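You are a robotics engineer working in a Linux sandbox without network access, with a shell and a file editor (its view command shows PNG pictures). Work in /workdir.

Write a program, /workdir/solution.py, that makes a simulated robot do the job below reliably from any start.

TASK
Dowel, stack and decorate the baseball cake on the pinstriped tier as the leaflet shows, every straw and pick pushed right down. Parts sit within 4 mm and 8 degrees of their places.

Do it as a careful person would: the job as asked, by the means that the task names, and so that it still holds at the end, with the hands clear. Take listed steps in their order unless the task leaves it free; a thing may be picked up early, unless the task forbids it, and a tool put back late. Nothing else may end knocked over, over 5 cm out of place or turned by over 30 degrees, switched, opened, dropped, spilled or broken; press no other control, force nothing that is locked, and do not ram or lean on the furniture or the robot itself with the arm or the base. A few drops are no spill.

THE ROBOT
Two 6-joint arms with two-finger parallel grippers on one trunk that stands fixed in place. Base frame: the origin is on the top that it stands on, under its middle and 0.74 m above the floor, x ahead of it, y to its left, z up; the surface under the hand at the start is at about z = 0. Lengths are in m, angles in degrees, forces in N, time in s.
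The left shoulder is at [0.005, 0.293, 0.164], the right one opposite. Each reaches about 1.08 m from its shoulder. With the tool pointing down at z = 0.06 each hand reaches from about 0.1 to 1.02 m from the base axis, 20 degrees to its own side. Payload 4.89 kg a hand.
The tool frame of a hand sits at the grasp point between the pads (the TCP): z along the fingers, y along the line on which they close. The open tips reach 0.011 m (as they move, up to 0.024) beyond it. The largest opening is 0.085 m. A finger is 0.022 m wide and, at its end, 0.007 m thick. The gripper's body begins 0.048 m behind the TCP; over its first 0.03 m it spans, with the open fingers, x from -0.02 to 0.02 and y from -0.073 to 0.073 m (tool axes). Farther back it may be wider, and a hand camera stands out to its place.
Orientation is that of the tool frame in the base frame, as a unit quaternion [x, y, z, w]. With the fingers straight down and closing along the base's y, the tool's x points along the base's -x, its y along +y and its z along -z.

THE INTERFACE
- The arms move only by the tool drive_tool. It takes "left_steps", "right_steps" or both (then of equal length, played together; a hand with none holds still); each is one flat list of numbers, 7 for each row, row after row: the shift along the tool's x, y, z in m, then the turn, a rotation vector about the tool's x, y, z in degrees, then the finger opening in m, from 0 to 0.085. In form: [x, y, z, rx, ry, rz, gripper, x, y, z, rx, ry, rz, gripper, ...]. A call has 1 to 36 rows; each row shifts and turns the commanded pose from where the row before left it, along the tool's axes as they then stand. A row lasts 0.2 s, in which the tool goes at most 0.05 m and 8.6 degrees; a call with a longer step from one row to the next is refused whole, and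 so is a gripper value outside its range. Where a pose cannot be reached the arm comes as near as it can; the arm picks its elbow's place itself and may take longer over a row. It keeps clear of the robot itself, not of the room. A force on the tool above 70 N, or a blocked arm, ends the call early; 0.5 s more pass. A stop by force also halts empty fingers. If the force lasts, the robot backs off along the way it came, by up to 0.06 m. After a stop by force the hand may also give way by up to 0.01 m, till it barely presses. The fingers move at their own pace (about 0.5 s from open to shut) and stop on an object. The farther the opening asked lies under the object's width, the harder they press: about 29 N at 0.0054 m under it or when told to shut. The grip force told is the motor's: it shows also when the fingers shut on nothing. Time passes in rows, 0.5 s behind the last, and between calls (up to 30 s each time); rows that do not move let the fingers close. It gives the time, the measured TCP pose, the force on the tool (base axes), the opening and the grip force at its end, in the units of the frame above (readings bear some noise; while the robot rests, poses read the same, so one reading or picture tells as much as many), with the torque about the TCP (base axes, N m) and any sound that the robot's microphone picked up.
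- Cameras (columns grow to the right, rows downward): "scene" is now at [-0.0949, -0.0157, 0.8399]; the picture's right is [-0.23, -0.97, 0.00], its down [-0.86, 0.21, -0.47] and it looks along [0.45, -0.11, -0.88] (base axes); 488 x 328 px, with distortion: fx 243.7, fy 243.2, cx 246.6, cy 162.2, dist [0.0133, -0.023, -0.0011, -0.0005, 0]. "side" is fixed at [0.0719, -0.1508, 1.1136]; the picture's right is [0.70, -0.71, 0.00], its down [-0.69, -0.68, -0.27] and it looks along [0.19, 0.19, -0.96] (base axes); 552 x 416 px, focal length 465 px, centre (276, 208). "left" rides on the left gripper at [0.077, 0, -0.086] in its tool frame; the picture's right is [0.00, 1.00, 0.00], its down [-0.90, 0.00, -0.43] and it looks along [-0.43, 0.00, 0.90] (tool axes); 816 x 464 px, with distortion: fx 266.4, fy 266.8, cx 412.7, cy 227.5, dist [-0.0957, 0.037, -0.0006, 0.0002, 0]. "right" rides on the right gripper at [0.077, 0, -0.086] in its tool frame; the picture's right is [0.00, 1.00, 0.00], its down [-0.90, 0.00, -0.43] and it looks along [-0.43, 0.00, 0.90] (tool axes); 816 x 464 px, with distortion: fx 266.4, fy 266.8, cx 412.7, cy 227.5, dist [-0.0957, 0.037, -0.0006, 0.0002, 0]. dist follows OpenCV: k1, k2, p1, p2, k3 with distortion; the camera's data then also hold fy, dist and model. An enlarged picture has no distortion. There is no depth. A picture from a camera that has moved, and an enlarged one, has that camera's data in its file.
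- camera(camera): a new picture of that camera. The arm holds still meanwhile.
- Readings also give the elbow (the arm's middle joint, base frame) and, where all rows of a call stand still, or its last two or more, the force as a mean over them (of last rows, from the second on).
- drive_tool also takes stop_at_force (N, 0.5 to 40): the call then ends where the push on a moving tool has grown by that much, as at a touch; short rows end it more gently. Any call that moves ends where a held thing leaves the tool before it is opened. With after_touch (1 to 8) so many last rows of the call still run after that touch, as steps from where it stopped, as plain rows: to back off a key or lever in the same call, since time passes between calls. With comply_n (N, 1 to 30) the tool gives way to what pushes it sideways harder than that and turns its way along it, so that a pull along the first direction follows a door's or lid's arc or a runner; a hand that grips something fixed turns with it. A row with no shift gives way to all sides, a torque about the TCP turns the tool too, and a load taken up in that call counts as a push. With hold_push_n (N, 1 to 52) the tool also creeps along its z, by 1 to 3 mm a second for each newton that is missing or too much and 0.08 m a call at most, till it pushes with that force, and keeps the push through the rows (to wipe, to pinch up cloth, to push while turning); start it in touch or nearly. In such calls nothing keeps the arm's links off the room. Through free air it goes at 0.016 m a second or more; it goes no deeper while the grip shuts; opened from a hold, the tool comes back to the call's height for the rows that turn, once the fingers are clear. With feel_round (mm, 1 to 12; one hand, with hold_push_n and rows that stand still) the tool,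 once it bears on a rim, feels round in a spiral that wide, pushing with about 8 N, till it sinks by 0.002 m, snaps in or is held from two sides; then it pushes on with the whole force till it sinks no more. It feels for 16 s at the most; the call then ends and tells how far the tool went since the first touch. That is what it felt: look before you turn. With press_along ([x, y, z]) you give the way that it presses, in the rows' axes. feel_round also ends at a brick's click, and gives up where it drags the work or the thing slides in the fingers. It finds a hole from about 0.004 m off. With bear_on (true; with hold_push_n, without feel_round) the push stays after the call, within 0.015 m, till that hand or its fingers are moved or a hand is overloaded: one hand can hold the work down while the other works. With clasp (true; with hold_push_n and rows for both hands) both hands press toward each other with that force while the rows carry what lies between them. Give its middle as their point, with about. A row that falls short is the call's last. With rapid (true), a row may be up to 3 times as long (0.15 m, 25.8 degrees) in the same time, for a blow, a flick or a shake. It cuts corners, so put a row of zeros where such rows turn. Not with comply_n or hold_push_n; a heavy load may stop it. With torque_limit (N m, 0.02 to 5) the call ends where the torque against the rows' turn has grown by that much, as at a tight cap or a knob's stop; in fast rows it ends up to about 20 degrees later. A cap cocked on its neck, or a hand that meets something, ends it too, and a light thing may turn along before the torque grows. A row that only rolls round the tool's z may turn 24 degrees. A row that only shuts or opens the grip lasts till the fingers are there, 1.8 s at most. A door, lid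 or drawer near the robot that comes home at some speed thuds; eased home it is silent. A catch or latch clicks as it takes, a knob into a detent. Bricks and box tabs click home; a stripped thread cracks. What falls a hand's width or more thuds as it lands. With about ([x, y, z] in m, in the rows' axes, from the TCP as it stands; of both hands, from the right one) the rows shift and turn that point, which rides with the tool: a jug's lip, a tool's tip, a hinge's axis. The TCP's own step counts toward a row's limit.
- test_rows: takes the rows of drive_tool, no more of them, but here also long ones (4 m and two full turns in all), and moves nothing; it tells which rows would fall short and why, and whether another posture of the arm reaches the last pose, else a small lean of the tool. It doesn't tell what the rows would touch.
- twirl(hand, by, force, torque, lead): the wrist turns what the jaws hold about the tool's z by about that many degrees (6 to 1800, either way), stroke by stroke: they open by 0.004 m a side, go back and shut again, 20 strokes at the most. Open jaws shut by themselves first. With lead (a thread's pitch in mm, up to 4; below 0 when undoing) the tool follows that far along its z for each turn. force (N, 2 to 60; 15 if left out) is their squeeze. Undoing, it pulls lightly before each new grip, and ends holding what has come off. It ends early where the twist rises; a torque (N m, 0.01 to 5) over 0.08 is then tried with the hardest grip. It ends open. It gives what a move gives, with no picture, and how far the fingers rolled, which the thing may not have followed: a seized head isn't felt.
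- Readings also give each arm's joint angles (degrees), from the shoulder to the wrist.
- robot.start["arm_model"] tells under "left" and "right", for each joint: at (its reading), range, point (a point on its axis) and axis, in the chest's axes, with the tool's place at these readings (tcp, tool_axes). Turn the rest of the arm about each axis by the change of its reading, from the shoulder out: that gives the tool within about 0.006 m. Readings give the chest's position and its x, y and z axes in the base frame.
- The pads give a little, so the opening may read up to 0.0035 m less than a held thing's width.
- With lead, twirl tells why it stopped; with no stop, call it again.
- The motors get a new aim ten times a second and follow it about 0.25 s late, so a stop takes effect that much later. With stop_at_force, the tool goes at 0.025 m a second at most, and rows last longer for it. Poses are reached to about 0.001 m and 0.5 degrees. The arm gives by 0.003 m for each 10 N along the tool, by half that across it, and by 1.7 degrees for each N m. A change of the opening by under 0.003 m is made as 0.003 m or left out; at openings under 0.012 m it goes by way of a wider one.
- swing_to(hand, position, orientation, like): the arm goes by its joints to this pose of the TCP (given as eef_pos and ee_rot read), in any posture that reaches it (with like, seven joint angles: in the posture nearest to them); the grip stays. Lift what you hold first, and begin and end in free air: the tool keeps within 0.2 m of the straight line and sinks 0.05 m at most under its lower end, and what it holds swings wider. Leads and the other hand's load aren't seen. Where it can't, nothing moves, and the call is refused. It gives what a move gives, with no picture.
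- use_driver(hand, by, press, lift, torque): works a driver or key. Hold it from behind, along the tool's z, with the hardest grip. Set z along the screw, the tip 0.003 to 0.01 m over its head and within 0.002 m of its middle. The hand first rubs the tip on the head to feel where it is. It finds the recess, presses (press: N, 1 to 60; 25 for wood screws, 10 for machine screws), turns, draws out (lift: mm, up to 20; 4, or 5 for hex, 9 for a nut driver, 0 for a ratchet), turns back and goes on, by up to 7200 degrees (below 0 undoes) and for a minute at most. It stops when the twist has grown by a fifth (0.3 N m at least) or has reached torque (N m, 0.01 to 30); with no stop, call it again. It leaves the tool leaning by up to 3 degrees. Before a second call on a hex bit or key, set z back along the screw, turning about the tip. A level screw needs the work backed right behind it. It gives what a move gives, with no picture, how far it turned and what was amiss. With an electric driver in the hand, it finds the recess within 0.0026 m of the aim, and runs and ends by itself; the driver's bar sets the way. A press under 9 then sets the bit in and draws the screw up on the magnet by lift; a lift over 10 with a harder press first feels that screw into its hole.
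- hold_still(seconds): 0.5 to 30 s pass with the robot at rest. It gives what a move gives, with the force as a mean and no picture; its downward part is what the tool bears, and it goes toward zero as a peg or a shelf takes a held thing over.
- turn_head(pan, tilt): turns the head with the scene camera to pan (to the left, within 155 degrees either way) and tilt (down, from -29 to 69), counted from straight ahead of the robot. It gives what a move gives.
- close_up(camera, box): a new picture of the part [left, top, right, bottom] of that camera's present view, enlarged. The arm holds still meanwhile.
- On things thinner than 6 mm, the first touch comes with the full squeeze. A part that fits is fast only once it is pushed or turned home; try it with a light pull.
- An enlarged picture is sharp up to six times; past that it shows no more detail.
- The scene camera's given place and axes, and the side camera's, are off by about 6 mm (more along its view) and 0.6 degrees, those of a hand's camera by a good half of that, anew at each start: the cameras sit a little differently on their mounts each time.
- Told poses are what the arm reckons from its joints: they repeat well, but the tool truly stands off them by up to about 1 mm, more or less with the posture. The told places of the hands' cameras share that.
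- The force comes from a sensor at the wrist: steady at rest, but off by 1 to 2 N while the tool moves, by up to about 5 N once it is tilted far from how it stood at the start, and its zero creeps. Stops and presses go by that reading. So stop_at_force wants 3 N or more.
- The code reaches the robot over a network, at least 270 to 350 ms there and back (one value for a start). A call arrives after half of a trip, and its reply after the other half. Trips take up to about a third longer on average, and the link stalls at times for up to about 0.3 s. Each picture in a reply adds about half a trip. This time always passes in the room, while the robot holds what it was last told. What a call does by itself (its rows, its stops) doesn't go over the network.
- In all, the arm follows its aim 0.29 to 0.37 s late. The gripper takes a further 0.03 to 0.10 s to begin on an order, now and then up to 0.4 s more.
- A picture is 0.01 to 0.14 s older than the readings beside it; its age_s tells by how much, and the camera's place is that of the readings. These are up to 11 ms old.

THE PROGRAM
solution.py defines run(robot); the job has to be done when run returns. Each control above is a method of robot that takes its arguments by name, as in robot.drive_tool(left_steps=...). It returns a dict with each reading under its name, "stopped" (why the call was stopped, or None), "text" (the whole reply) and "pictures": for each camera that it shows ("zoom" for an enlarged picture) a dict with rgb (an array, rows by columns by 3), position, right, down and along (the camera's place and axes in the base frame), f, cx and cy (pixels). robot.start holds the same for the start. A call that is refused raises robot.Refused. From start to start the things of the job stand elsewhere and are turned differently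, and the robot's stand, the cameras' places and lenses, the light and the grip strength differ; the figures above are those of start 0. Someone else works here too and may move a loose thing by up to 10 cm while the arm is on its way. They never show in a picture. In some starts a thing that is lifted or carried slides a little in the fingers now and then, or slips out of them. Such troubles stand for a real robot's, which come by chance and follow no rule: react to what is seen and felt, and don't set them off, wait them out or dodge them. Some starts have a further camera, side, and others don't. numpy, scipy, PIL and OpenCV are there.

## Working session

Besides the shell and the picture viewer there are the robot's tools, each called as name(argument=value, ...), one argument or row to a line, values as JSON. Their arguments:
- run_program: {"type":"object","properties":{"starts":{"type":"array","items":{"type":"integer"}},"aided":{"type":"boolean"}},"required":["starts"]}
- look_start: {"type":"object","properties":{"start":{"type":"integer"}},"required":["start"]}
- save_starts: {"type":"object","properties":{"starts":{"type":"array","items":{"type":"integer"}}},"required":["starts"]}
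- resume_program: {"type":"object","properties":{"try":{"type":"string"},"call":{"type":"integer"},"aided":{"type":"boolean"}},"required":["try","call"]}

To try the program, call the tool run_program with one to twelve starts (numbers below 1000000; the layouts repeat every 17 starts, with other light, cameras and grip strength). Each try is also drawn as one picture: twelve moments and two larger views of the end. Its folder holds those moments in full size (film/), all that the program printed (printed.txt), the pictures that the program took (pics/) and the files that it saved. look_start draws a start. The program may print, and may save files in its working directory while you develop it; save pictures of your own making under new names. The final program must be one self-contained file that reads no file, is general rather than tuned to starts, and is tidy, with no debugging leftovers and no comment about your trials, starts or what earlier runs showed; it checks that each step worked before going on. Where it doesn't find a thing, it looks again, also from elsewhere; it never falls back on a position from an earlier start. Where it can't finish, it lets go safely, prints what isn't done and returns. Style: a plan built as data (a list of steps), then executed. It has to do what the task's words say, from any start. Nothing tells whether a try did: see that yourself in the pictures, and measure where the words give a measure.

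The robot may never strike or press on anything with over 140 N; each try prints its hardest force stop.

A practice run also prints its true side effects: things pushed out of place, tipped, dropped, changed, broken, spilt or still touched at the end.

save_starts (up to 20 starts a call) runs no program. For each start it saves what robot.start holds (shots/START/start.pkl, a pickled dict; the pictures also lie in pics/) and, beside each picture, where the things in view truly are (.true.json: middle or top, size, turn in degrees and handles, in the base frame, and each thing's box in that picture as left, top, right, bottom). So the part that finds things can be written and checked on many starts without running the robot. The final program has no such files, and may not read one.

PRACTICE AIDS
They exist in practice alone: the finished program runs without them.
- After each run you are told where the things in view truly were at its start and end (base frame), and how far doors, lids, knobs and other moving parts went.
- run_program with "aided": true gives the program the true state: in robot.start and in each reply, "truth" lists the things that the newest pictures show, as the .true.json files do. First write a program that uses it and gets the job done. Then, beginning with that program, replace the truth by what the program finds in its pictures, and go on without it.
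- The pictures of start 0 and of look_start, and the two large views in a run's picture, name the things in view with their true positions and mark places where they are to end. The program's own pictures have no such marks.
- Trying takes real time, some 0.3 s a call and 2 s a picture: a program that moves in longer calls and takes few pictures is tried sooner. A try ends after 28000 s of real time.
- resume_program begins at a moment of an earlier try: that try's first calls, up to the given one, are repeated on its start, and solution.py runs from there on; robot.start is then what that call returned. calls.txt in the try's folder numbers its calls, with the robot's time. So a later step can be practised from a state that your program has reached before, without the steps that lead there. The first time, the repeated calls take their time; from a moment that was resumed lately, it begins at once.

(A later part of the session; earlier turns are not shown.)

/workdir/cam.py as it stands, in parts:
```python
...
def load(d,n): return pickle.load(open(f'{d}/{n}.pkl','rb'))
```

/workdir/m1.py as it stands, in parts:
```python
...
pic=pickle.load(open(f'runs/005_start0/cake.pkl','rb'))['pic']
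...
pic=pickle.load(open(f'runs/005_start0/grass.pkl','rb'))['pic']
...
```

```bash
cd /workdir; ls; cat lib0.py; cat lay.py; cat cam.py; cat tile.py; ls runs
```

```text
cam.py
e1.py
e2.py
e3.py
e4.py
e5.py
e6.py
e7.py
e8.py
lay.py
lib0.py
m1.py
pics
runs
shots
solution.py
start0
tile.py
v
import numpy as np, cv2, time, pickle
from scipy.spatial.transform import Rotation as Rot
np.set_printoptions(precision=4, suppress=True, linewidth=160)
A = np.array
def Rz(d): return Rot.from_euler('z', d, degrees=True).as_matrix()
def Ry(d): return Rot.from_euler('y', d, degrees=True).as_matrix()
def Rx(d): return Rot.from_euler('x', d, degrees=True).as_matrix()
DOWN = np.diag([-1., 1., -1.])
def down(yaw=0, tilt=0): return Rz(yaw) @ DOWN @ Ry(tilt)
class B:
    def __init__(s, robot):
        s.r = robot; s.last = dict(robot.start); s.open = {h: min(0.085, max(0,s.last[h+'_grip_width'])) for h in ('left','right')}
        s.truth = robot.start.get('truth'); s.n=0
    def pose(s, h): return A(s.last[h+'_eef_pos']), Rot.from_quat(s.last[h+'_ee_rot']).as_matrix()
    def rows(s, h, p, R, op, n, start=None):
        p0, R0 = start or s.pose(h)
        rv = Rot.from_matrix(R0.T @ R).as_rotvec(); out = []; Rk = R0
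        for k in range(n):
            out += list(Rk.T @ (p - p0) / n) + list(np.degrees(rv) / n) + [op]
            Rk = Rk @ Rot.from_rotvec(rv / n).as_matrix()
        return [float(v) for v in out]
    def call(s, name, **k):
        t=time.time(); r = getattr(s.r, name)(**k); s.dt=time.time()-t
        s.last.update(r)
        if r.get('truth'): s.truth = r['truth']
        return r
    def show(s, h, tag=''):
        l = s.last; p, R = s.pose(h)
        print(f"{tag} t={l['time_s']} dt={s.dt:.1f} {h} p={p} z={R[:,2]} F={l[h+'_wrist_force']} T={l[h+'_wrist_torque']} w={l[h+'_grip_width']} g={l[h+'_grasp_force']} stop={l['stopped']}")
    def move(s, goals, step=0.04, tag='', tail=0, **k):
        n = 1
        for h,(p,R,op) in goals.items():
            p0,R0 = s.pose(h)
            n = max(n, int(np.ceil(np.linalg.norm(A(p)-p0)/step)), int(np.ceil(np.degrees(Rot.from_matrix(R0.T@R).magnitude())/8)))
        for h,(p,R,op) in goals.items():
            if op is not None: s.open[h]=op
            k[h+'_steps'] = s.rows(h, A(p,float), R, s.open[h], n) + [0,0,0,0,0,0,s.open[h]]*tail
        r = s.call('drive_tool', **k)
        for h in goals: s.show(h, tag)
        return r
    def go(s, h, p=None, R=None, op=None, d=None, **k):
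        p0,R0 = s.pose(h)
        p = p0 if p is None else A(p,float)
        if d is not None: p = p + A(d)
        return s.move({h:(p, R0 if R is None else R, op)}, **k)
    def things(s, name): 
        t = s.truth['things'] if isinstance(s.truth, dict) else s.truth
        return [x for x in t if x['name']==name]
    def zoom_at(s, h, X, half, name):
        p,R = s.pose(h); c = s.r.start.get('pictures',{}).get(h) or dict(f=266.4,fy=266.8,cx=412.7,cy=227.5,dist=[-0.0957,0.037])
        o = p + R@A([0.077,0,-0.086]); M = A([R@A([0,1,0.]), R@A([-0.902,0,-0.432]), R@A([-0.432,0,0.902])])
        q = M@(A(X)-o); x,y = q[:2]/q[2]; r2=x*x+y*y; k=1+c['dist'][0]*r2+c['dist'][1]*r2*r2
        u,v = c['cx']+c['f']*x*k, c['cy']+c['fy']*y*k
        box=[max(0,u-half*1.77),max(0,v-half),min(816,u+half*1.77),min(464,v+half)]
        r = s.call('close_up', camera=h, box=[int(b) for b in box]); pic=r['pictures']['zoom']
        pickle.dump(dict(pic=pic,p=p,R=R,truth=s.truth), open(name+'.pkl','wb'))
        cv2.imwrite(name+'.png', pic['rgb'][:,:,::-1])
        return pic
def back(pic,uv,z):
    uv=np.atleast_2d(uv).astype(float)
    d=np.outer((uv[:,0]-pic['cx'])/pic['f'],pic['right'])+np.outer((uv[:,1]-pic['cy'])/pic['f'],pic['down'])+pic['along']
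    return pic['position']+d*((z-pic['position'][2])/d[:,2])[:,None]
def T(b,name):
    for t in b.things(name): print('   ',name,t['centre'],t['yaw'],t['tilt'],t['foot_top_z'])
def fine(b,h,p,R,tol=0.0004,n=4):
    b.go(h,p,R)
    for i in range(n):
        if np.linalg.norm((b.pose(h)[0]-p)[:2])<tol: break
        b.go(h,p,R)
def carry(b, mid, d, turn=0, n=5, tag='', **k):
    for h in ('left','right'):
        p,R=b.pose(h); rows=[]
        for i in range(n):
            rows+=list(R.T@A(d,float)/n)+list(R.T@A([0,0,turn/n]))+[b.open[h]]
            R=Rz(turn/n)@R
        k[h+'_steps']=[float(v) for v in rows]
    p,R=b.pose('right')
    r=b.call('drive_tool',about=[float(v) for v in R.T@(A(mid)-p)],**k)
    b.show('left',tag); b.show('right',tag)
    print('   gap',np.linalg.norm(b.pose('left')[0]-b.pose('right')[0]).round(4), [l for l in r['text'].split('\n') if not l.startswith(('left_','right_','chest','head','time','left joints','right joints'))])
    return r
def snap(b,cam,name,box=None):
    r = b.call('camera',camera=cam) if box is None else b.call('close_up',camera=cam,box=box)
    pic=r['pictures'][cam if box is None else 'zoom']
    pickle.dump(dict(pic=pic,last={k:v for k,v in b.last.items() if k!='pictures'},truth=b.truth), open(name+'.pkl','wb'))
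    cv2.imwrite(name+'.png', pic['rgb'][:,:,::-1]); return pic
import json,pickle,numpy as np,glob
def Rz(d):
    a=np.radians(d); return np.array([[np.cos(a),-np.sin(a)],[np.sin(a),np.cos(a)]])
# pick rack frame: u toward red pennant end (yaw dir), v = u turned -90 (toward back)
PICKS={'c0':(0.069,-0.023),'c1':(0.023,-0.023),'c2':(-0.023,-0.023),'c3':(-0.069,-0.023),'c4':(0.023,0.023)}
def things(s):
    th={}
    for f in glob.glob(f'shots/{s}/pics/*.true.json'):
        for t in json.load(open(f))['things']: th[(t['name'],tuple(t['centre']))]=t
    return list(th.values())
if __name__=='__main__':
  for s in range(17):
    th=things(s); c=[t for t in th if t['name']=='bat candle']; y=c[0]['yaw']
    P=np.array([t['centre'][:2] for t in c])
    if s==4: print([( (Rz(-y)@(np.array(t['centre'][:2])-P[0])).round(3),t['name']) for t in th if t['name'] in('pennant','star topper')])
    if s==0: print((P-P.mean(0))@Rz(y))
    ball=[t for t in th if t['name']=='baseball tier'][0]['centre']; cake=[t for t in th if t['name']=='pinstriped tier'][0]['centre']
    rR=np.linalg.norm(P-[0.06,-0.42],axis=1); rL=np.linalg.norm(P-[0.06,0.42],axis=1)
    d=np.array(ball[:2])-[0.06,-0.42]; q1=np.degrees(np.arctan2(d[1],d[0])-np.arcsin(0.134/np.linalg.norm(d)))
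    q0=pickle.load(open(f'shots/{s}/start.pkl','rb'))['right_joint angles'][0]
    lim=None
    for q in range(int(q0),-120,-1):
        L=(P-[0.06,-0.42])@Rz(q)
        if ((L[:,0]<0.068)&(L[:,1]<0.215)).any(): lim=q;break
    print(s,'rack',P.mean(0).round(3),y,'rR',rR.round(2),'rL',rL.round(2),'ball q1 %.0f'%q,'%.0f'%q1,'start',q0,'ballL %.2f'%np.linalg.norm(np.array(ball[:2])-[0.06,0.42]))
import pickle,cv2,numpy as np
from scipy.spatial.transform import Rotation as Rot
np.set_printoptions(precision=4,suppress=True,linewidth=160)
def rays(pic,uv):
    uv=np.atleast_2d(uv).astype(float)
    if 'dist' in pic:
        K=np.array([[pic['f'],0,pic['cx']],[0,pic['fy'],pic['cy']],[0,0,1]])
        xy=cv2.undistortPointsIter(uv[:,None],K,pic['dist'],None,None,(3,50,1e-9))[:,0]
    else: xy=(uv-[pic['cx'],pic['cy']])/pic['f']
    return xy[:,:1]*pic['right']+xy[:,1:]*pic['down']+pic['along']
def back(pic,uv,val,ax=2):
    d=rays(pic,uv); return pic['position']+d*((val-pic['position'][ax])/d[:,ax])[:,None]
def load(d,n): return pickle.load(open(f'{d}/{n}.pkl','rb'))
import cv2,numpy as np,sys
def tile(files,out='v/a.png',cols=2,size=(816,460)):
    ims=[cv2.resize(cv2.imread(f),size,interpolation=cv2.INTER_AREA) if isinstance(f,str) else cv2.resize(f,size,interpolation=cv2.INTER_AREA) for f in files]
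    while len(ims)%cols: ims.append(ims[0]*0)
    cv2.imwrite(out,np.vstack([np.hstack(ims[i:i+cols]) for i in range(0,len(ims),cols)]))
if __name__=='__main__':
    d=sys.argv[1]; tile([f'{d}/{n}.png' for n in sys.argv[2:]])
002_start0
003_start6
004_start4
005_start0
006_start0
007_start0
008_start0
009_start0
010_start0
011_start0
012_start1
013_start1
014_start0
```

```bash
cd /workdir; cat v/list.txt | head -80; ls shots/0 shots/0/pics
```

```text
0 ['scene', 'right', 'left', 'side'] [0.5583, 0.0575, 0.3612] [0.3746, -0.2911, 0.3835] [-13.5, 62.2] [-0.0949 -0.0157  0.8399] [-0.0, 0.0001, 0.1642]
     baseball tier [0.427, -0.385, 0.039] [0.094, 0.094, 0.078] -58.0 [0.0, 0.078]
     bat candle [0.159, -0.284, 0.063] [0.013, 0.013, 0.086] 118.0 [0.02, 0.106]
     bat candle [0.181, -0.325, 0.063] [0.013, 0.013, 0.086] 118.0 [0.02, 0.106]
     bat candle [0.202, -0.365, 0.063] [0.013, 0.013, 0.086] 118.0 [0.02, 0.106]
     bat candle [0.221, -0.303, 0.063] [0.013, 0.013, 0.086] 118.0 [0.02, 0.106]
     bat candle [0.224, -0.406, 0.063] [0.013, 0.013, 0.086] 118.0 [0.02, 0.106]
     centre rod [0.194, 0.245, 0.099] [0.012, 0.012, 0.187] 93.0 [0.005, 0.192]
     grass tier [0.398, 0.171, 0.031] [0.132, 0.132, 0.062] -90.0 [0.0, 0.062]
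     long dowel straw [0.157, 0.104, 0.067] [0.012, 0.012, 0.094] 93.0 [0.02, 0.115]
     long dowel straw [0.197, 0.199, 0.067] [0.012, 0.012, 0.094] 93.0 [0.02, 0.115]
     long dowel straw [0.2, 0.153, 0.067] [0.012, 0.012, 0.094] 93.0 [0.02, 0.115]
     long dowel straw [0.203, 0.107, 0.067] [0.012, 0.012, 0.094] 93.0 [0.02, 0.115]
     pinstriped tier [0.359, -0.081, 0.054] [0.244, 0.244, 0.107] -88.0 [0.0, 0.107]
     short dowel straw [0.148, 0.242, 0.049] [0.012, 0.012, 0.058] 93.0 [0.02, 0.078]
     short dowel straw [0.151, 0.196, 0.049] [0.012, 0.012, 0.058] 93.0 [0.02, 0.078]
     short dowel straw [0.154, 0.15, 0.049] [0.012, 0.012, 0.058] 93.0 [0.02, 0.078]
1 ['scene', 'right', 'left', 'side'] [0.5845, 0.3021, 0.3531] [0.5339, -0.173, 0.312] [0.7, 60.4] [-9.090e-02  8.000e-04  8.421e-01] [0.0, 0.0001, 0.1641]
     baseball tier [0.577, -0.231, 0.039] [0.094, 0.094, 0.078] -160.0 [0.0, 0.078]
     bat candle [0.199, -0.334, 0.063] [0.013, 0.013, 0.086] 61.0 [0.02, 0.106]
     bat candle [0.221, -0.294, 0.063] [0.013, 0.013, 0.086] 61.0 [0.02, 0.106]
     bat candle [0.244, -0.253, 0.063] [0.013, 0.013, 0.086] 61.0 [0.02, 0.106]
     bat candle [0.266, -0.213, 0.063] [0.013, 0.013, 0.086] 61.0 [0.02, 0.106]
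     bat candle [0.284, -0.275, 0.063] [0.013, 0.013, 0.086] 61.0 [0.02, 0.106]
     centre rod [0.274, 0.313, 0.099] [0.012, 0.012, 0.187] 93.0 [0.005, 0.192]
     grass tier [0.416, 0.222, 0.031] [0.132, 0.132, 0.062] -84.0 [0.0, 0.062]
     long dowel straw [0.234, 0.173, 0.067] [0.012, 0.012, 0.094] 93.0 [0.02, 0.115]
     long dowel straw [0.276, 0.267, 0.067] [0.012, 0.012, 0.094] 93.0 [0.02, 0.115]
     long dowel straw [0.278, 0.221, 0.067] [0.012, 0.012, 0.094] 93.0 [0.02, 0.115]
     long dowel straw [0.28, 0.175, 0.067] [0.012, 0.012, 0.094] 93.0 [0.02, 0.115]
     pinstriped tier [0.329, -0.012, 0.054] [0.244, 0.244, 0.107] -91.0 [0.0, 0.107]
     short dowel straw [0.228, 0.311, 0.049] [0.012, 0.012, 0.058] 93.0 [0.02, 0.078]
     short dowel straw [0.23, 0.265, 0.049] [0.012, 0.012, 0.058] 93.0 [0.02, 0.078]
     short dowel straw [0.232, 0.219, 0.049] [0.012, 0.012, 0.058] 93.0 [0.02, 0.078]
2 ['scene', 'right', 'left', 'side'] [0.3879, -0.0031, 0.382] [0.3786, -0.4145, 0.3774] [-13.7, 59.9] [-0.0923 -0.0165  0.8426] [0.0001, -0.0, 0.1641]
     baseball tier [0.45, -0.379, 0.039] [0.094, 0.094, 0.078] 57.0 [0.0, 0.078]
     bat candle [0.209, -0.34, 0.063] [0.013, 0.013, 0.086] 106.0 [0.02, 0.106]
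     bat candle [0.222, -0.384, 0.063] [0.013, 0.013, 0.086] 106.0 [0.02, 0.106]
     bat candle [0.235, -0.429, 0.063] [0.013, 0.013, 0.086] 106.0 [0.02, 0.106]
     bat candle [0.247, -0.473, 0.063] [0.013, 0.013, 0.086] 106.0 [0.02, 0.106]
     bat candle [0.266, -0.372, 0.063] [0.013, 0.013, 0.086] 106.0 [0.02, 0.106]
     centre rod [0.306, 0.194, 0.099] [0.012, 0.012, 0.187] 94.0 [0.005, 0.192]
     grass tier [0.44, 0.161, 0.031] [0.132, 0.132, 0.062] -83.0 [0.0, 0.062]
     long dowel straw [0.27, 0.053, 0.067] [0.012, 0.012, 0.094] 94.0 [0.02, 0.115]
     long dowel straw [0.31, 0.148, 0.067] [0.012, 0.012, 0.094] 94.0 [0.02, 0.115]
     long dowel straw [0.313, 0.102, 0.067] [0.012, 0.012, 0.094] 94.0 [0.02, 0.115]
     long dowel straw [0.316, 0.056, 0.067] [0.012, 0.012, 0.094] 94.0 [0.02, 0.115]
     pinstriped tier [0.353, -0.121, 0.054] [0.244, 0.244, 0.107] -93.0 [0.0, 0.107]
     short dowel straw [0.261, 0.191, 0.049] [0.012, 0.012, 0.058] 94.0 [0.02, 0.078]
     short dowel straw [0.264, 0.145, 0.049] [0.012, 0.012, 0.058] 94.0 [0.02, 0.078]
     short dowel straw [0.267, 0.099, 0.049] [0.012, 0.012, 0.058] 94.0 [0.02, 0.078]
3 ['scene', 'right', 'left', 'side'] [0.541, 0.1465, 0.3427] [0.519, -0.2134, 0.312] [-10.6, 63.5] [-0.096  -0.0119  0.8383] [0.0001, -0.0001, 0.1638]
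     baseball tier [0.373, -0.254, 0.039] [0.094, 0.094, 0.078] 93.0 [0.0, 0.078]
     bat candle [0.177, -0.244, 0.063] [0.013, 0.013, 0.086] 102.0 [0.02, 0.106]
     bat candle [0.186, -0.289, 0.063] [0.013, 0.013, 0.086] 102.0 [0.02, 0.106]
     bat candle [0.196, -0.334, 0.063] [0.013, 0.013, 0.086] 102.0 [0.02, 0.106]
     bat candle [0.205, -0.379, 0.063] [0.013, 0.013, 0.086] 102.0 [0.02, 0.106]
     bat candle [0.231, -0.28, 0.063] [0.013, 0.013, 0.086] 102.0 [0.02, 0.106]
     centre rod [0.22, 0.299, 0.099] [0.012, 0.012, 0.187] 80.0 [0.005, 0.192]
     grass tier [0.345, 0.266, 0.031] [0.132, 0.132, 0.062] -91.0 [0.0, 0.062]
     long dowel straw [0.151, 0.171, 0.067] [0.012, 0.012, 0.094] 80.0 [0.02, 0.115]
     long dowel straw [0.196, 0.163, 0.067] [0.012, 0.012, 0.094] 80.0 [0.02, 0.115]
     long dowel straw [0.204, 0.208, 0.067] [0.012, 0.012, 0.094] 80.0 [0.02, 0.115]
     long dowel straw [0.212, 0.254, 0.067] [0.012, 0.012, 0.094] 80.0 [0.02, 0.115]
     pinstriped tier [0.362, -0.035, 0.054] [0.244, 0.244, 0.107] -91.0 [0.0, 0.107]
     short dowel straw [0.159, 0.216, 0.049] [0.012, 0.012, 0.058] 80.0 [0.02, 0.078]
     short dowel straw [0.167, 0.262, 0.049] [0.012, 0.012, 0.058] 80.0 [0.02, 0.078]
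     short dowel straw [0.175, 0.307, 0.049] [0.012, 0.012, 0.058] 80.0 [0.02, 0.078]
4 ['scene', 'right', 'left', 'side'] [0.5531, -0.0928, 0.2853] [0.4514, -0.4968, 0.386] [-54.9, 49.3] [-0.1131 -0.0666  0.8566] [-0.0, 0.0002, 0.164]
     baseball tier [0.369, -0.666, 0.039] [0.094, 0.094, 0.078] -27.0 [0.0, 0.078]
     bat candle [0.231, -0.702, 0.063] [0.013, 0.013, 0.086] 86.0 [0.02, 0.106]
     cake leaflet [0.622, -0.275, 0.133] [0.42, 0.193, 0.265] -90.0 [0.0, 0.265]
     centre rod [0.306, -0.093, 0.099] [0.012, 0.012, 0.187] 90.0 [0.005, 0.192]
     grass tier [0.431, -0.18, 0.031] [0.132, 0.132, 0.062] -86.0 [0.0, 0.062]
     long dowel straw [0.26, -0.231, 0.067] [0.012, 0.012, 0.094] 90.0 [0.02, 0.115]
     long dowel straw [0.306, -0.231, 0.067] [0.012, 0.012, 0.094] 90.0 [0.02, 0.115]
     long dowel straw [0.306, -0.185, 0.067] [0.012, 0.012, 0.094] 90.0 [0.02, 0.115]
     long dowel straw [0.306, -0.139, 0.067] [0.012, 0.012, 0.094] 90.0 [0.02, 0.115]
     pennant [0.222, -0.822, 0.072] [0.059, 0.006, 0.135] -94.0 [0.003, 0.14]
     pennant [0.237, -0.628, 0.072] [0.059, 0.006, 0.135] 86.0 [0.003, 0.14]
shots/0:
pics
start.pkl

shots/0/pics:
000_left.json
000_left.png
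000_left.true.json
000_right.json
000_right.png
000_right.true.json
000_scene.json
000_scene.png
000_scene.true.json
000_side.json
000_side.png
000_side.true.json
```

```bash
cd /workdir; ls runs/002_start0 runs/002_start0/pics runs/003_start6 runs/004_start4 runs/005_start0; python3 -c "
import pickle
s=pickle.load(open('shots/0/start.pkl','rb'))
print(s.keys())
print(s['arm_model'])
print({k:{kk:(vv if kk!='rgb' else vv.shape) for kk,vv in v.items()} for k,v in s['pictures'].items()})
"
```

```text
runs/002_start0:
calls.txt
film
film.png
pics
printed.txt
solution.py

runs/002_start0/pics:
000_left.json
000_left.png
000_right.json
000_right.png
000_scene.json
000_scene.png
000_side.json
000_side.png
001_zoom.json
001_zoom.png
002_zoom.json
002_zoom.png
003_zoom.json
003_zoom.png
004_zoom.json
004_zoom.png
005_zoom.json
005_zoom.png
006_zoom.json
006_zoom.png
007_zoom.json
007_zoom.png
008_zoom.json
008_zoom.png
009_zoom.json
009_zoom.png
010_zoom.json
010_zoom.png
011_zoom.json
011_zoom.png
012_zoom.json
012_zoom.png
013_zoom.json
013_zoom.png
015_zoom.json
015_zoom.png
016_zoom.json
016_zoom.png
017_zoom.json
017_zoom.png
018_zoom.json
018_zoom.png

runs/003_start6:
pics

runs/004_start4:
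pics

runs/005_start0:
ball.pkl
ball.png
ball2.pkl
ball2.png
cake.pkl
cake.png
cakehole.pkl
cakehole.png
cakehole2.pkl
cakehole2.png
calls.txt
film
film.png
grass.pkl
grass.png
picks.pkl
picks.png
picks2.pkl
picks2.png
pics
printed.txt
solution.py
straws.pkl
straws.png
dict_keys(['stopped', 'text', 'time_s', 'left_eef_pos', 'left_ee_rot', 'left_wrist_force', 'left_wrist_torque', 'left_grip_width', 'left_grasp_force', 'left_joint angles', 'left_elbow', 'right_eef_pos', 'right_ee_rot', 'right_wrist_force', 'right_wrist_torque', 'right_grip_width', 'right_grasp_force', 'right_joint angles', 'right_elbow', 'chest position', 'chest axes', 'head pan, tilt', 'pictures', 'arm_model'])
{'left': {'at': [23.49, 15.11, 0.0, 70.7, 85.84, 89.99, 23.55], 'range': [[-170.0, 170.0], [-95.0, 112.0], [0.0, 0.0], [2.0, 164.0], [-66.0, 273.0], [-170.0, 170.0], [-175.0, 175.0]], 'point': [[0.06, 0.42, 0.0], [0.005, 0.2934, 0.0], [0.005, 0.2934, 0.0], [0.1588, 0.3694, 0.4103], [0.5174, 0.2136, 0.439], [0.4668, 0.0971, 0.439], [0.5585, 0.0572, 0.339]], 'axis': [[0.0, 0.0, -1.0], [0.3986, 0.9171, 0.0], [0.0, 0.0, 0.0], [0.3986, 0.9171, 0.0], [-0.3986, -0.9171, 0.0], [0.9171, -0.3986, 0.0005], [-0.0004, 0.0004, 1.0]], 'slides': [False, False, False, False, False, False, False], 'tcp': [0.5586, 0.0571, 0.197], 'tool_axes': [[-1.0, -0.001, -0.0004], [-0.001, 1.0, -0.0004], [0.0004, -0.0004, -1.0]]}, 'right': {'at': [-0.97, -23.99, 0.0, 103.24, 79.29, 90.02, -1.0], 'range': [[-170.0, 170.0], [-95.0, 112.0], [0.0, 0.0], [2.0, 164.0], [-66.0, 273.0], [-170.0, 170.0], [-175.0, 175.0]], 'point': [[0.06, -0.42, 0.0], [0.0623, -0.282, 0.0], [0.0623, -0.282, 0.0], [-0.1127, -0.4101, 0.3883], [0.2724, -0.4166, 0.4615], [0.2745, -0.2896, 0.4615], [0.3746, -0.2913, 0.3615]], 'axis': [[0.0, 0.0, 1.0], [0.0169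, 0.9999, 0.0], [0.0, 0.0, 0.0], [0.0169, 0.9999, 0.0], [-0.0169, -0.9999, 0.0], [-0.9999, 0.0169, -0.0008], [0.0008, -0.0003, -1.0]], 'slides': [False, False, False, False, False, False, False], 'tcp': [0.3747, -0.2914, 0.2195], 'tool_axes': [[-1.0, -0.0006, -0.0008], [-0.0006, 1.0, -0.0003], [0.0008, -0.0003, -1.0]]}}
{'scene': {'position': array([-0.0949, -0.0157,  0.8399]), 'right': array([-0.2326, -0.9726,  0.    ]), 'down': array([-0.86  ,  0.2056, -0.467 ]), 'along': array([ 0.4542, -0.1086, -0.8842]), 'f': 243.7, 'cx': 246.6, 'cy': 162.2, 'fy': 243.2, 'dist': array([ 0.0133, -0.023 , -0.0011, -0.0005,  0.    ]), 'model': 'radial', 'age_s': 0.034, 'rgb': (328, 488, 3)}, 'right': {'position': array([ 0.299 , -0.2907,  0.4694]), 'right': array([-1.4e-03,  1.0e+00,  9.0e-04]), 'down': array([9.019e-01, 9.000e-04, 4.321e-01]), 'along': array([ 0.4321,  0.0014, -0.9019]), 'f': 266.4, 'cx': 412.7, 'cy': 227.5, 'fy': 266.8, 'dist': array([-0.0957,  0.037 , -0.0006,  0.0002,  0.    ]), 'model': 'radial', 'age_s': 0.027, 'rgb': (464, 816, 3)}, 'left': {'position': array([0.4809, 0.0566, 0.4471]), 'right': array([-1.8e-03,  1.0e+00,  8.0e-04]), 'down': array([0.9019, 0.0012, 0.432 ]), 'along': array([ 0.432 ,  0.0016, -0.9019]), 'f': 266.4, 'cx': 412.7, 'cy': 227.5, 'fy': 266.8, 'dist': array([-0.0957,  0.037 , -0.0006,  0.0002,  0.    ]), 'model': 'radial', 'age_s': 0.046, 'rgb': (464, 816, 3)}, 'side': {'position': array([ 0.0719, -0.1508,  1.1136]), 'right': array([ 0.7013, -0.7129,  0.    ]), 'down': array([-0.6873, -0.6761, -0.2656]), 'along': array([ 0.1893,  0.1863, -0.9641]), 'f': 464.7, 'cx': 276.0, 'cy': 208.0, 'age_s': 0.037, 'rgb': (416, 552, 3)}}
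```

View /workdir/shots/0/pics/000_side.png

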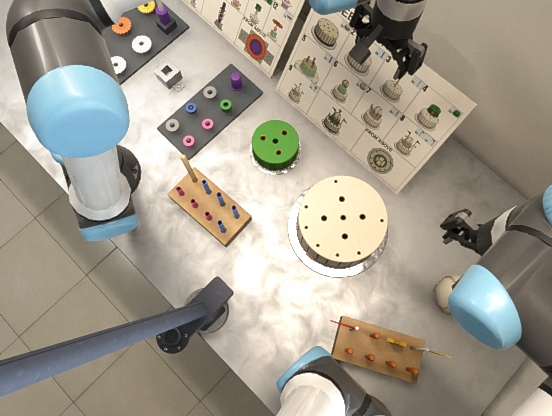

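```bash
cd /workdir; cat > ortho.py <<'E'
import pickle,cv2,numpy as np,sys
def proj(pic,P):
    q=(P-pic['position'])@np.array([pic['right'],pic['down'],pic['along']]).T
    z=np.maximum(q[...,2],1e-3); x=q[...,0]/z; y=q[...,1]/z
    r2=x*x+y*y; d=pic.get('dist',np.zeros(5)); k=1+d[0]*r2+d[1]*r2*r2
    u=pic['cx']+pic['f']*x*k; v=pic['cy']+pic.get('fy',pic['f'])*y*k
    u[r2>(3.5 if pic['rgb'].shape[1]>600 else 1.7)]=-9
    return u,v
def ortho(pic,xr=(-0.2,0.95),yr=(-1.1,0.7),s=0.003,z=0):
    X,Y=np.meshgrid(np.arange(xr[1],xr[0],-s),np.arange(yr[1],yr[0],-s),indexing='ij')
    u,v=proj(pic,np.stack([X,Y,X*0+z],-1))
    im=cv2.remap(pic['rgb'][:,:,::-1].copy(),u.astype('f4'),v.astype('f4'),cv2.INTER_LINEAR)
    for x in np.arange(np.ceil(xr[0]*10)/10,xr[1],0.1):
        for y in np.arange(np.ceil(yr[0]*10)/10,yr[1],0.1):
            p=(int((yr[1]-y)/s),int((xr[1]-x)/s)); cv2.circle(im,p,1,(0,0,255),-1)
        cv2.putText(im,'%.1f'%x,(0,int((xr[1]-x)/s)+3),0,0.33,(0,255,255))
    for y in np.arange(np.ceil(yr[0]*10)/10,yr[1],0.2): cv2.putText(im,'%.1f'%y,(int((yr[1]-y)/s)-12,9),0,0.33,(0,255,255))
    return im
if __name__=='__main__':
    ims=[]
    for s in map(int,sys.argv[1:]):
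        st=pickle.load(open(f'shots/{s}/start.pkl','rb'))
        im=ortho(st['pictures']['scene']); cv2.putText(im,str(s),(30,370),0,1,(255,255,0),2); ims.append(im)
    while len(ims)%3: ims.append(ims[0]*0)
    cv2.imwrite('v/a.png',np.vstack([np.hstack(ims[i:i+3]) for i in range(0,len(ims),3)]))
E
python3 ortho.py 0 1 2 3 4 5 6 7 8; cp v/a.png v/b.png; python3 ortho.py 9 10 11 12 13 14 15 16
```

```text
(no output)
```

View /workdir/v/b.png

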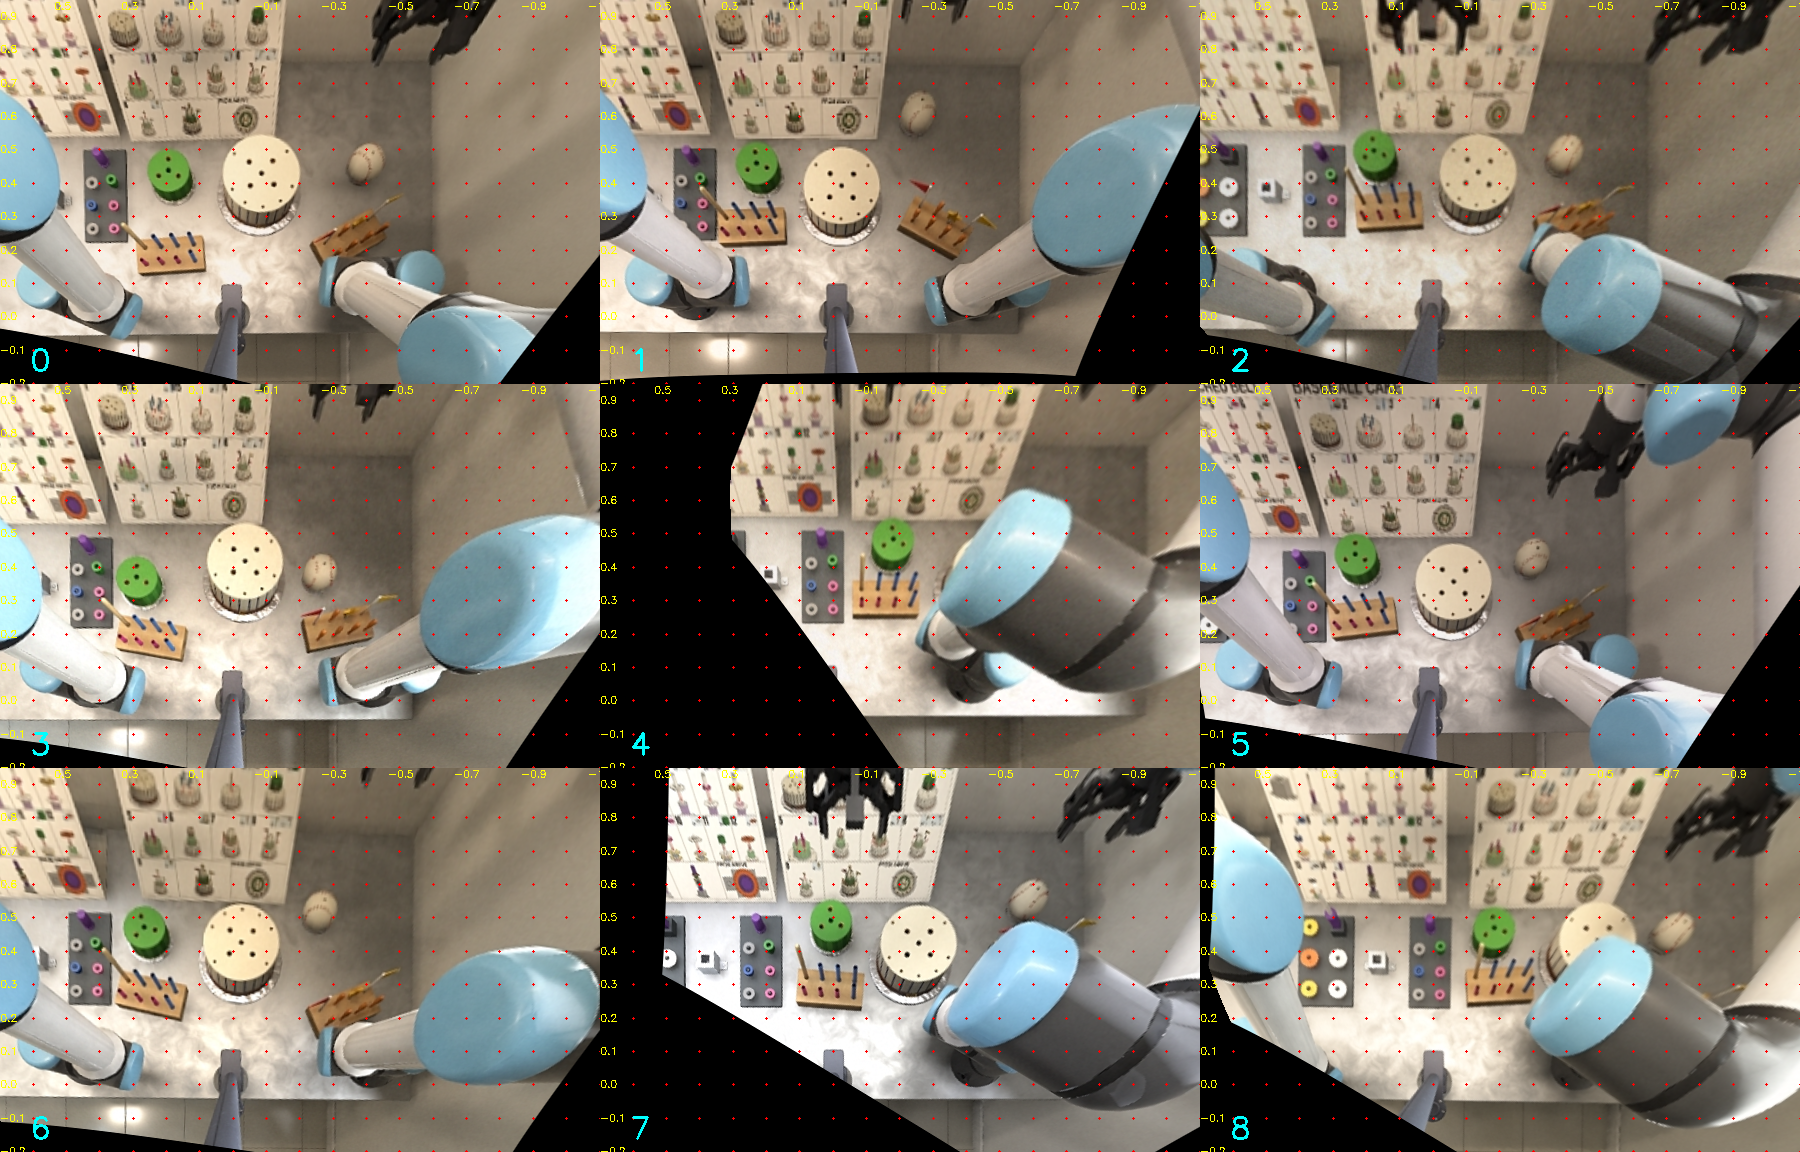

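View /workdir/v/a.png

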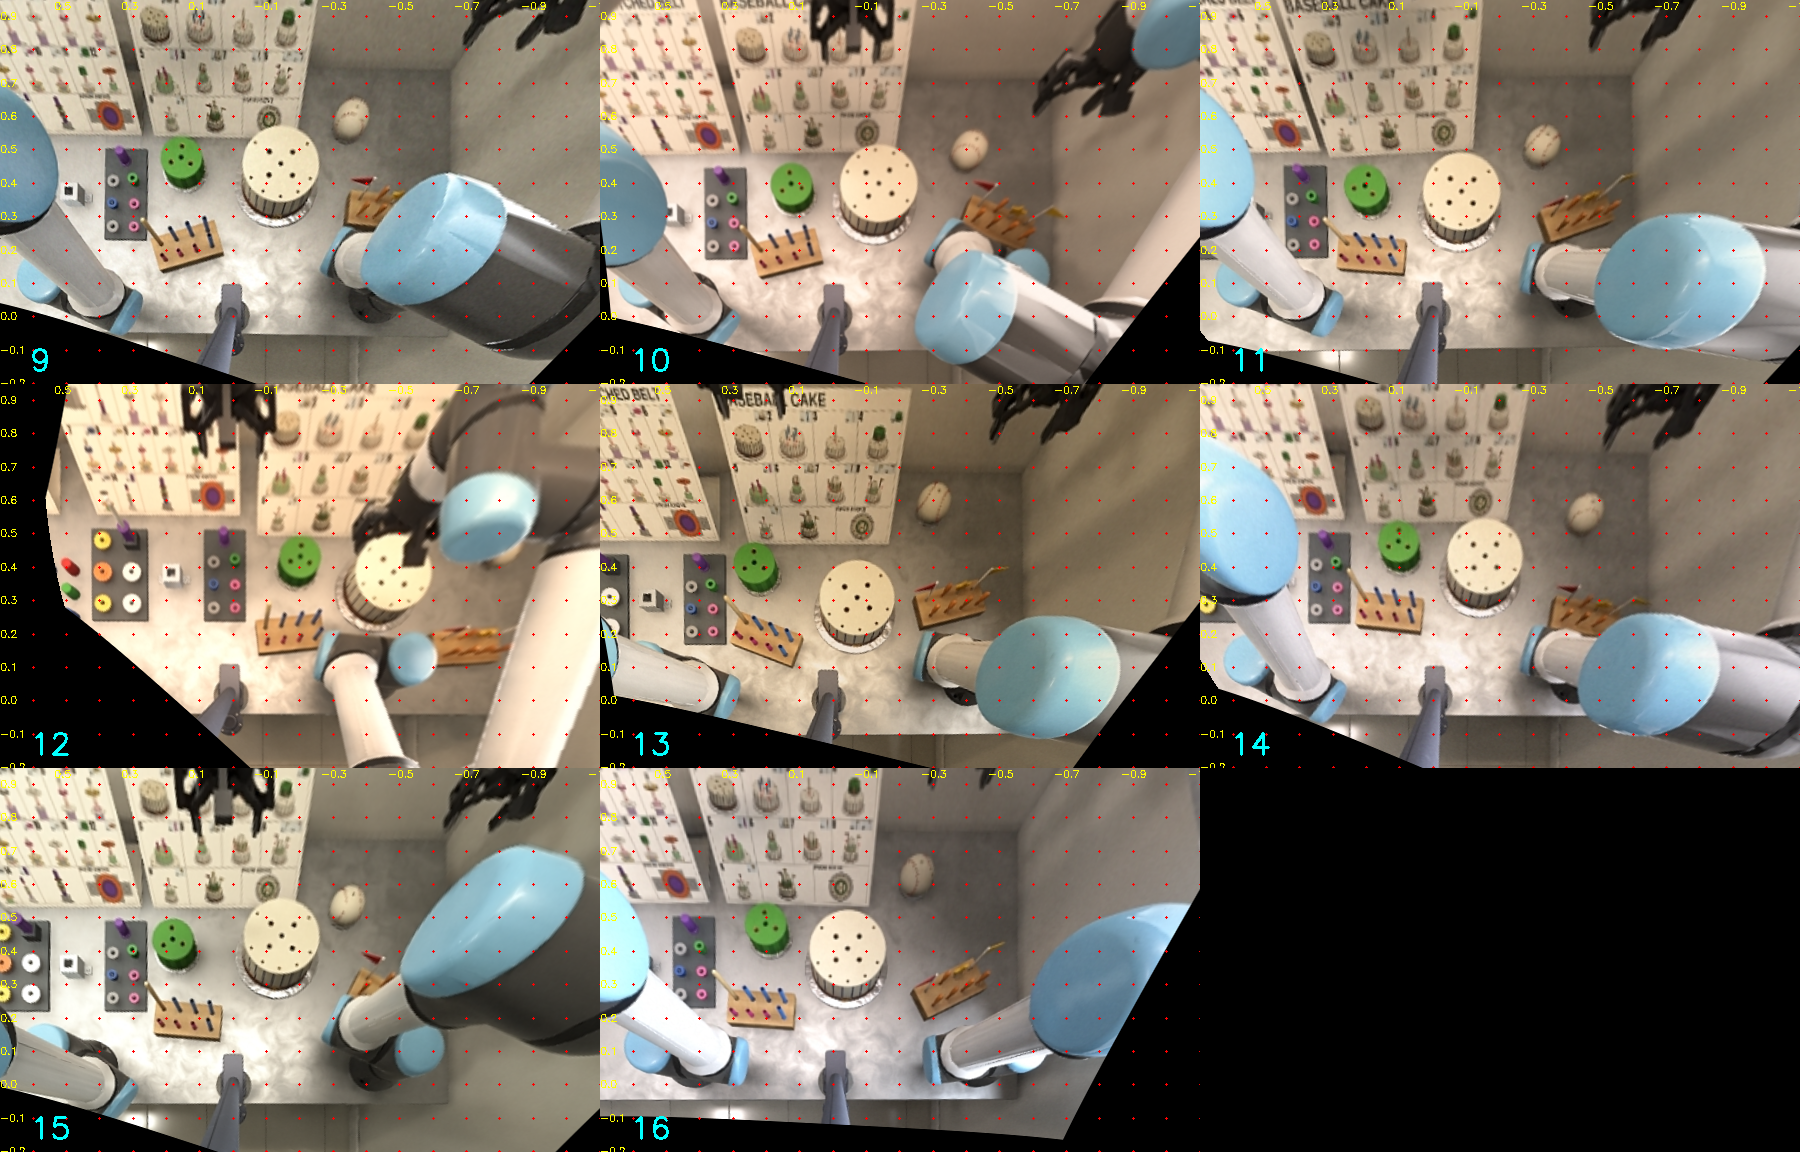

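```bash
cd /workdir; python3 tile.py runs/005_start0 straws cake grass ball picks picks2
```

```text
(no output)
```

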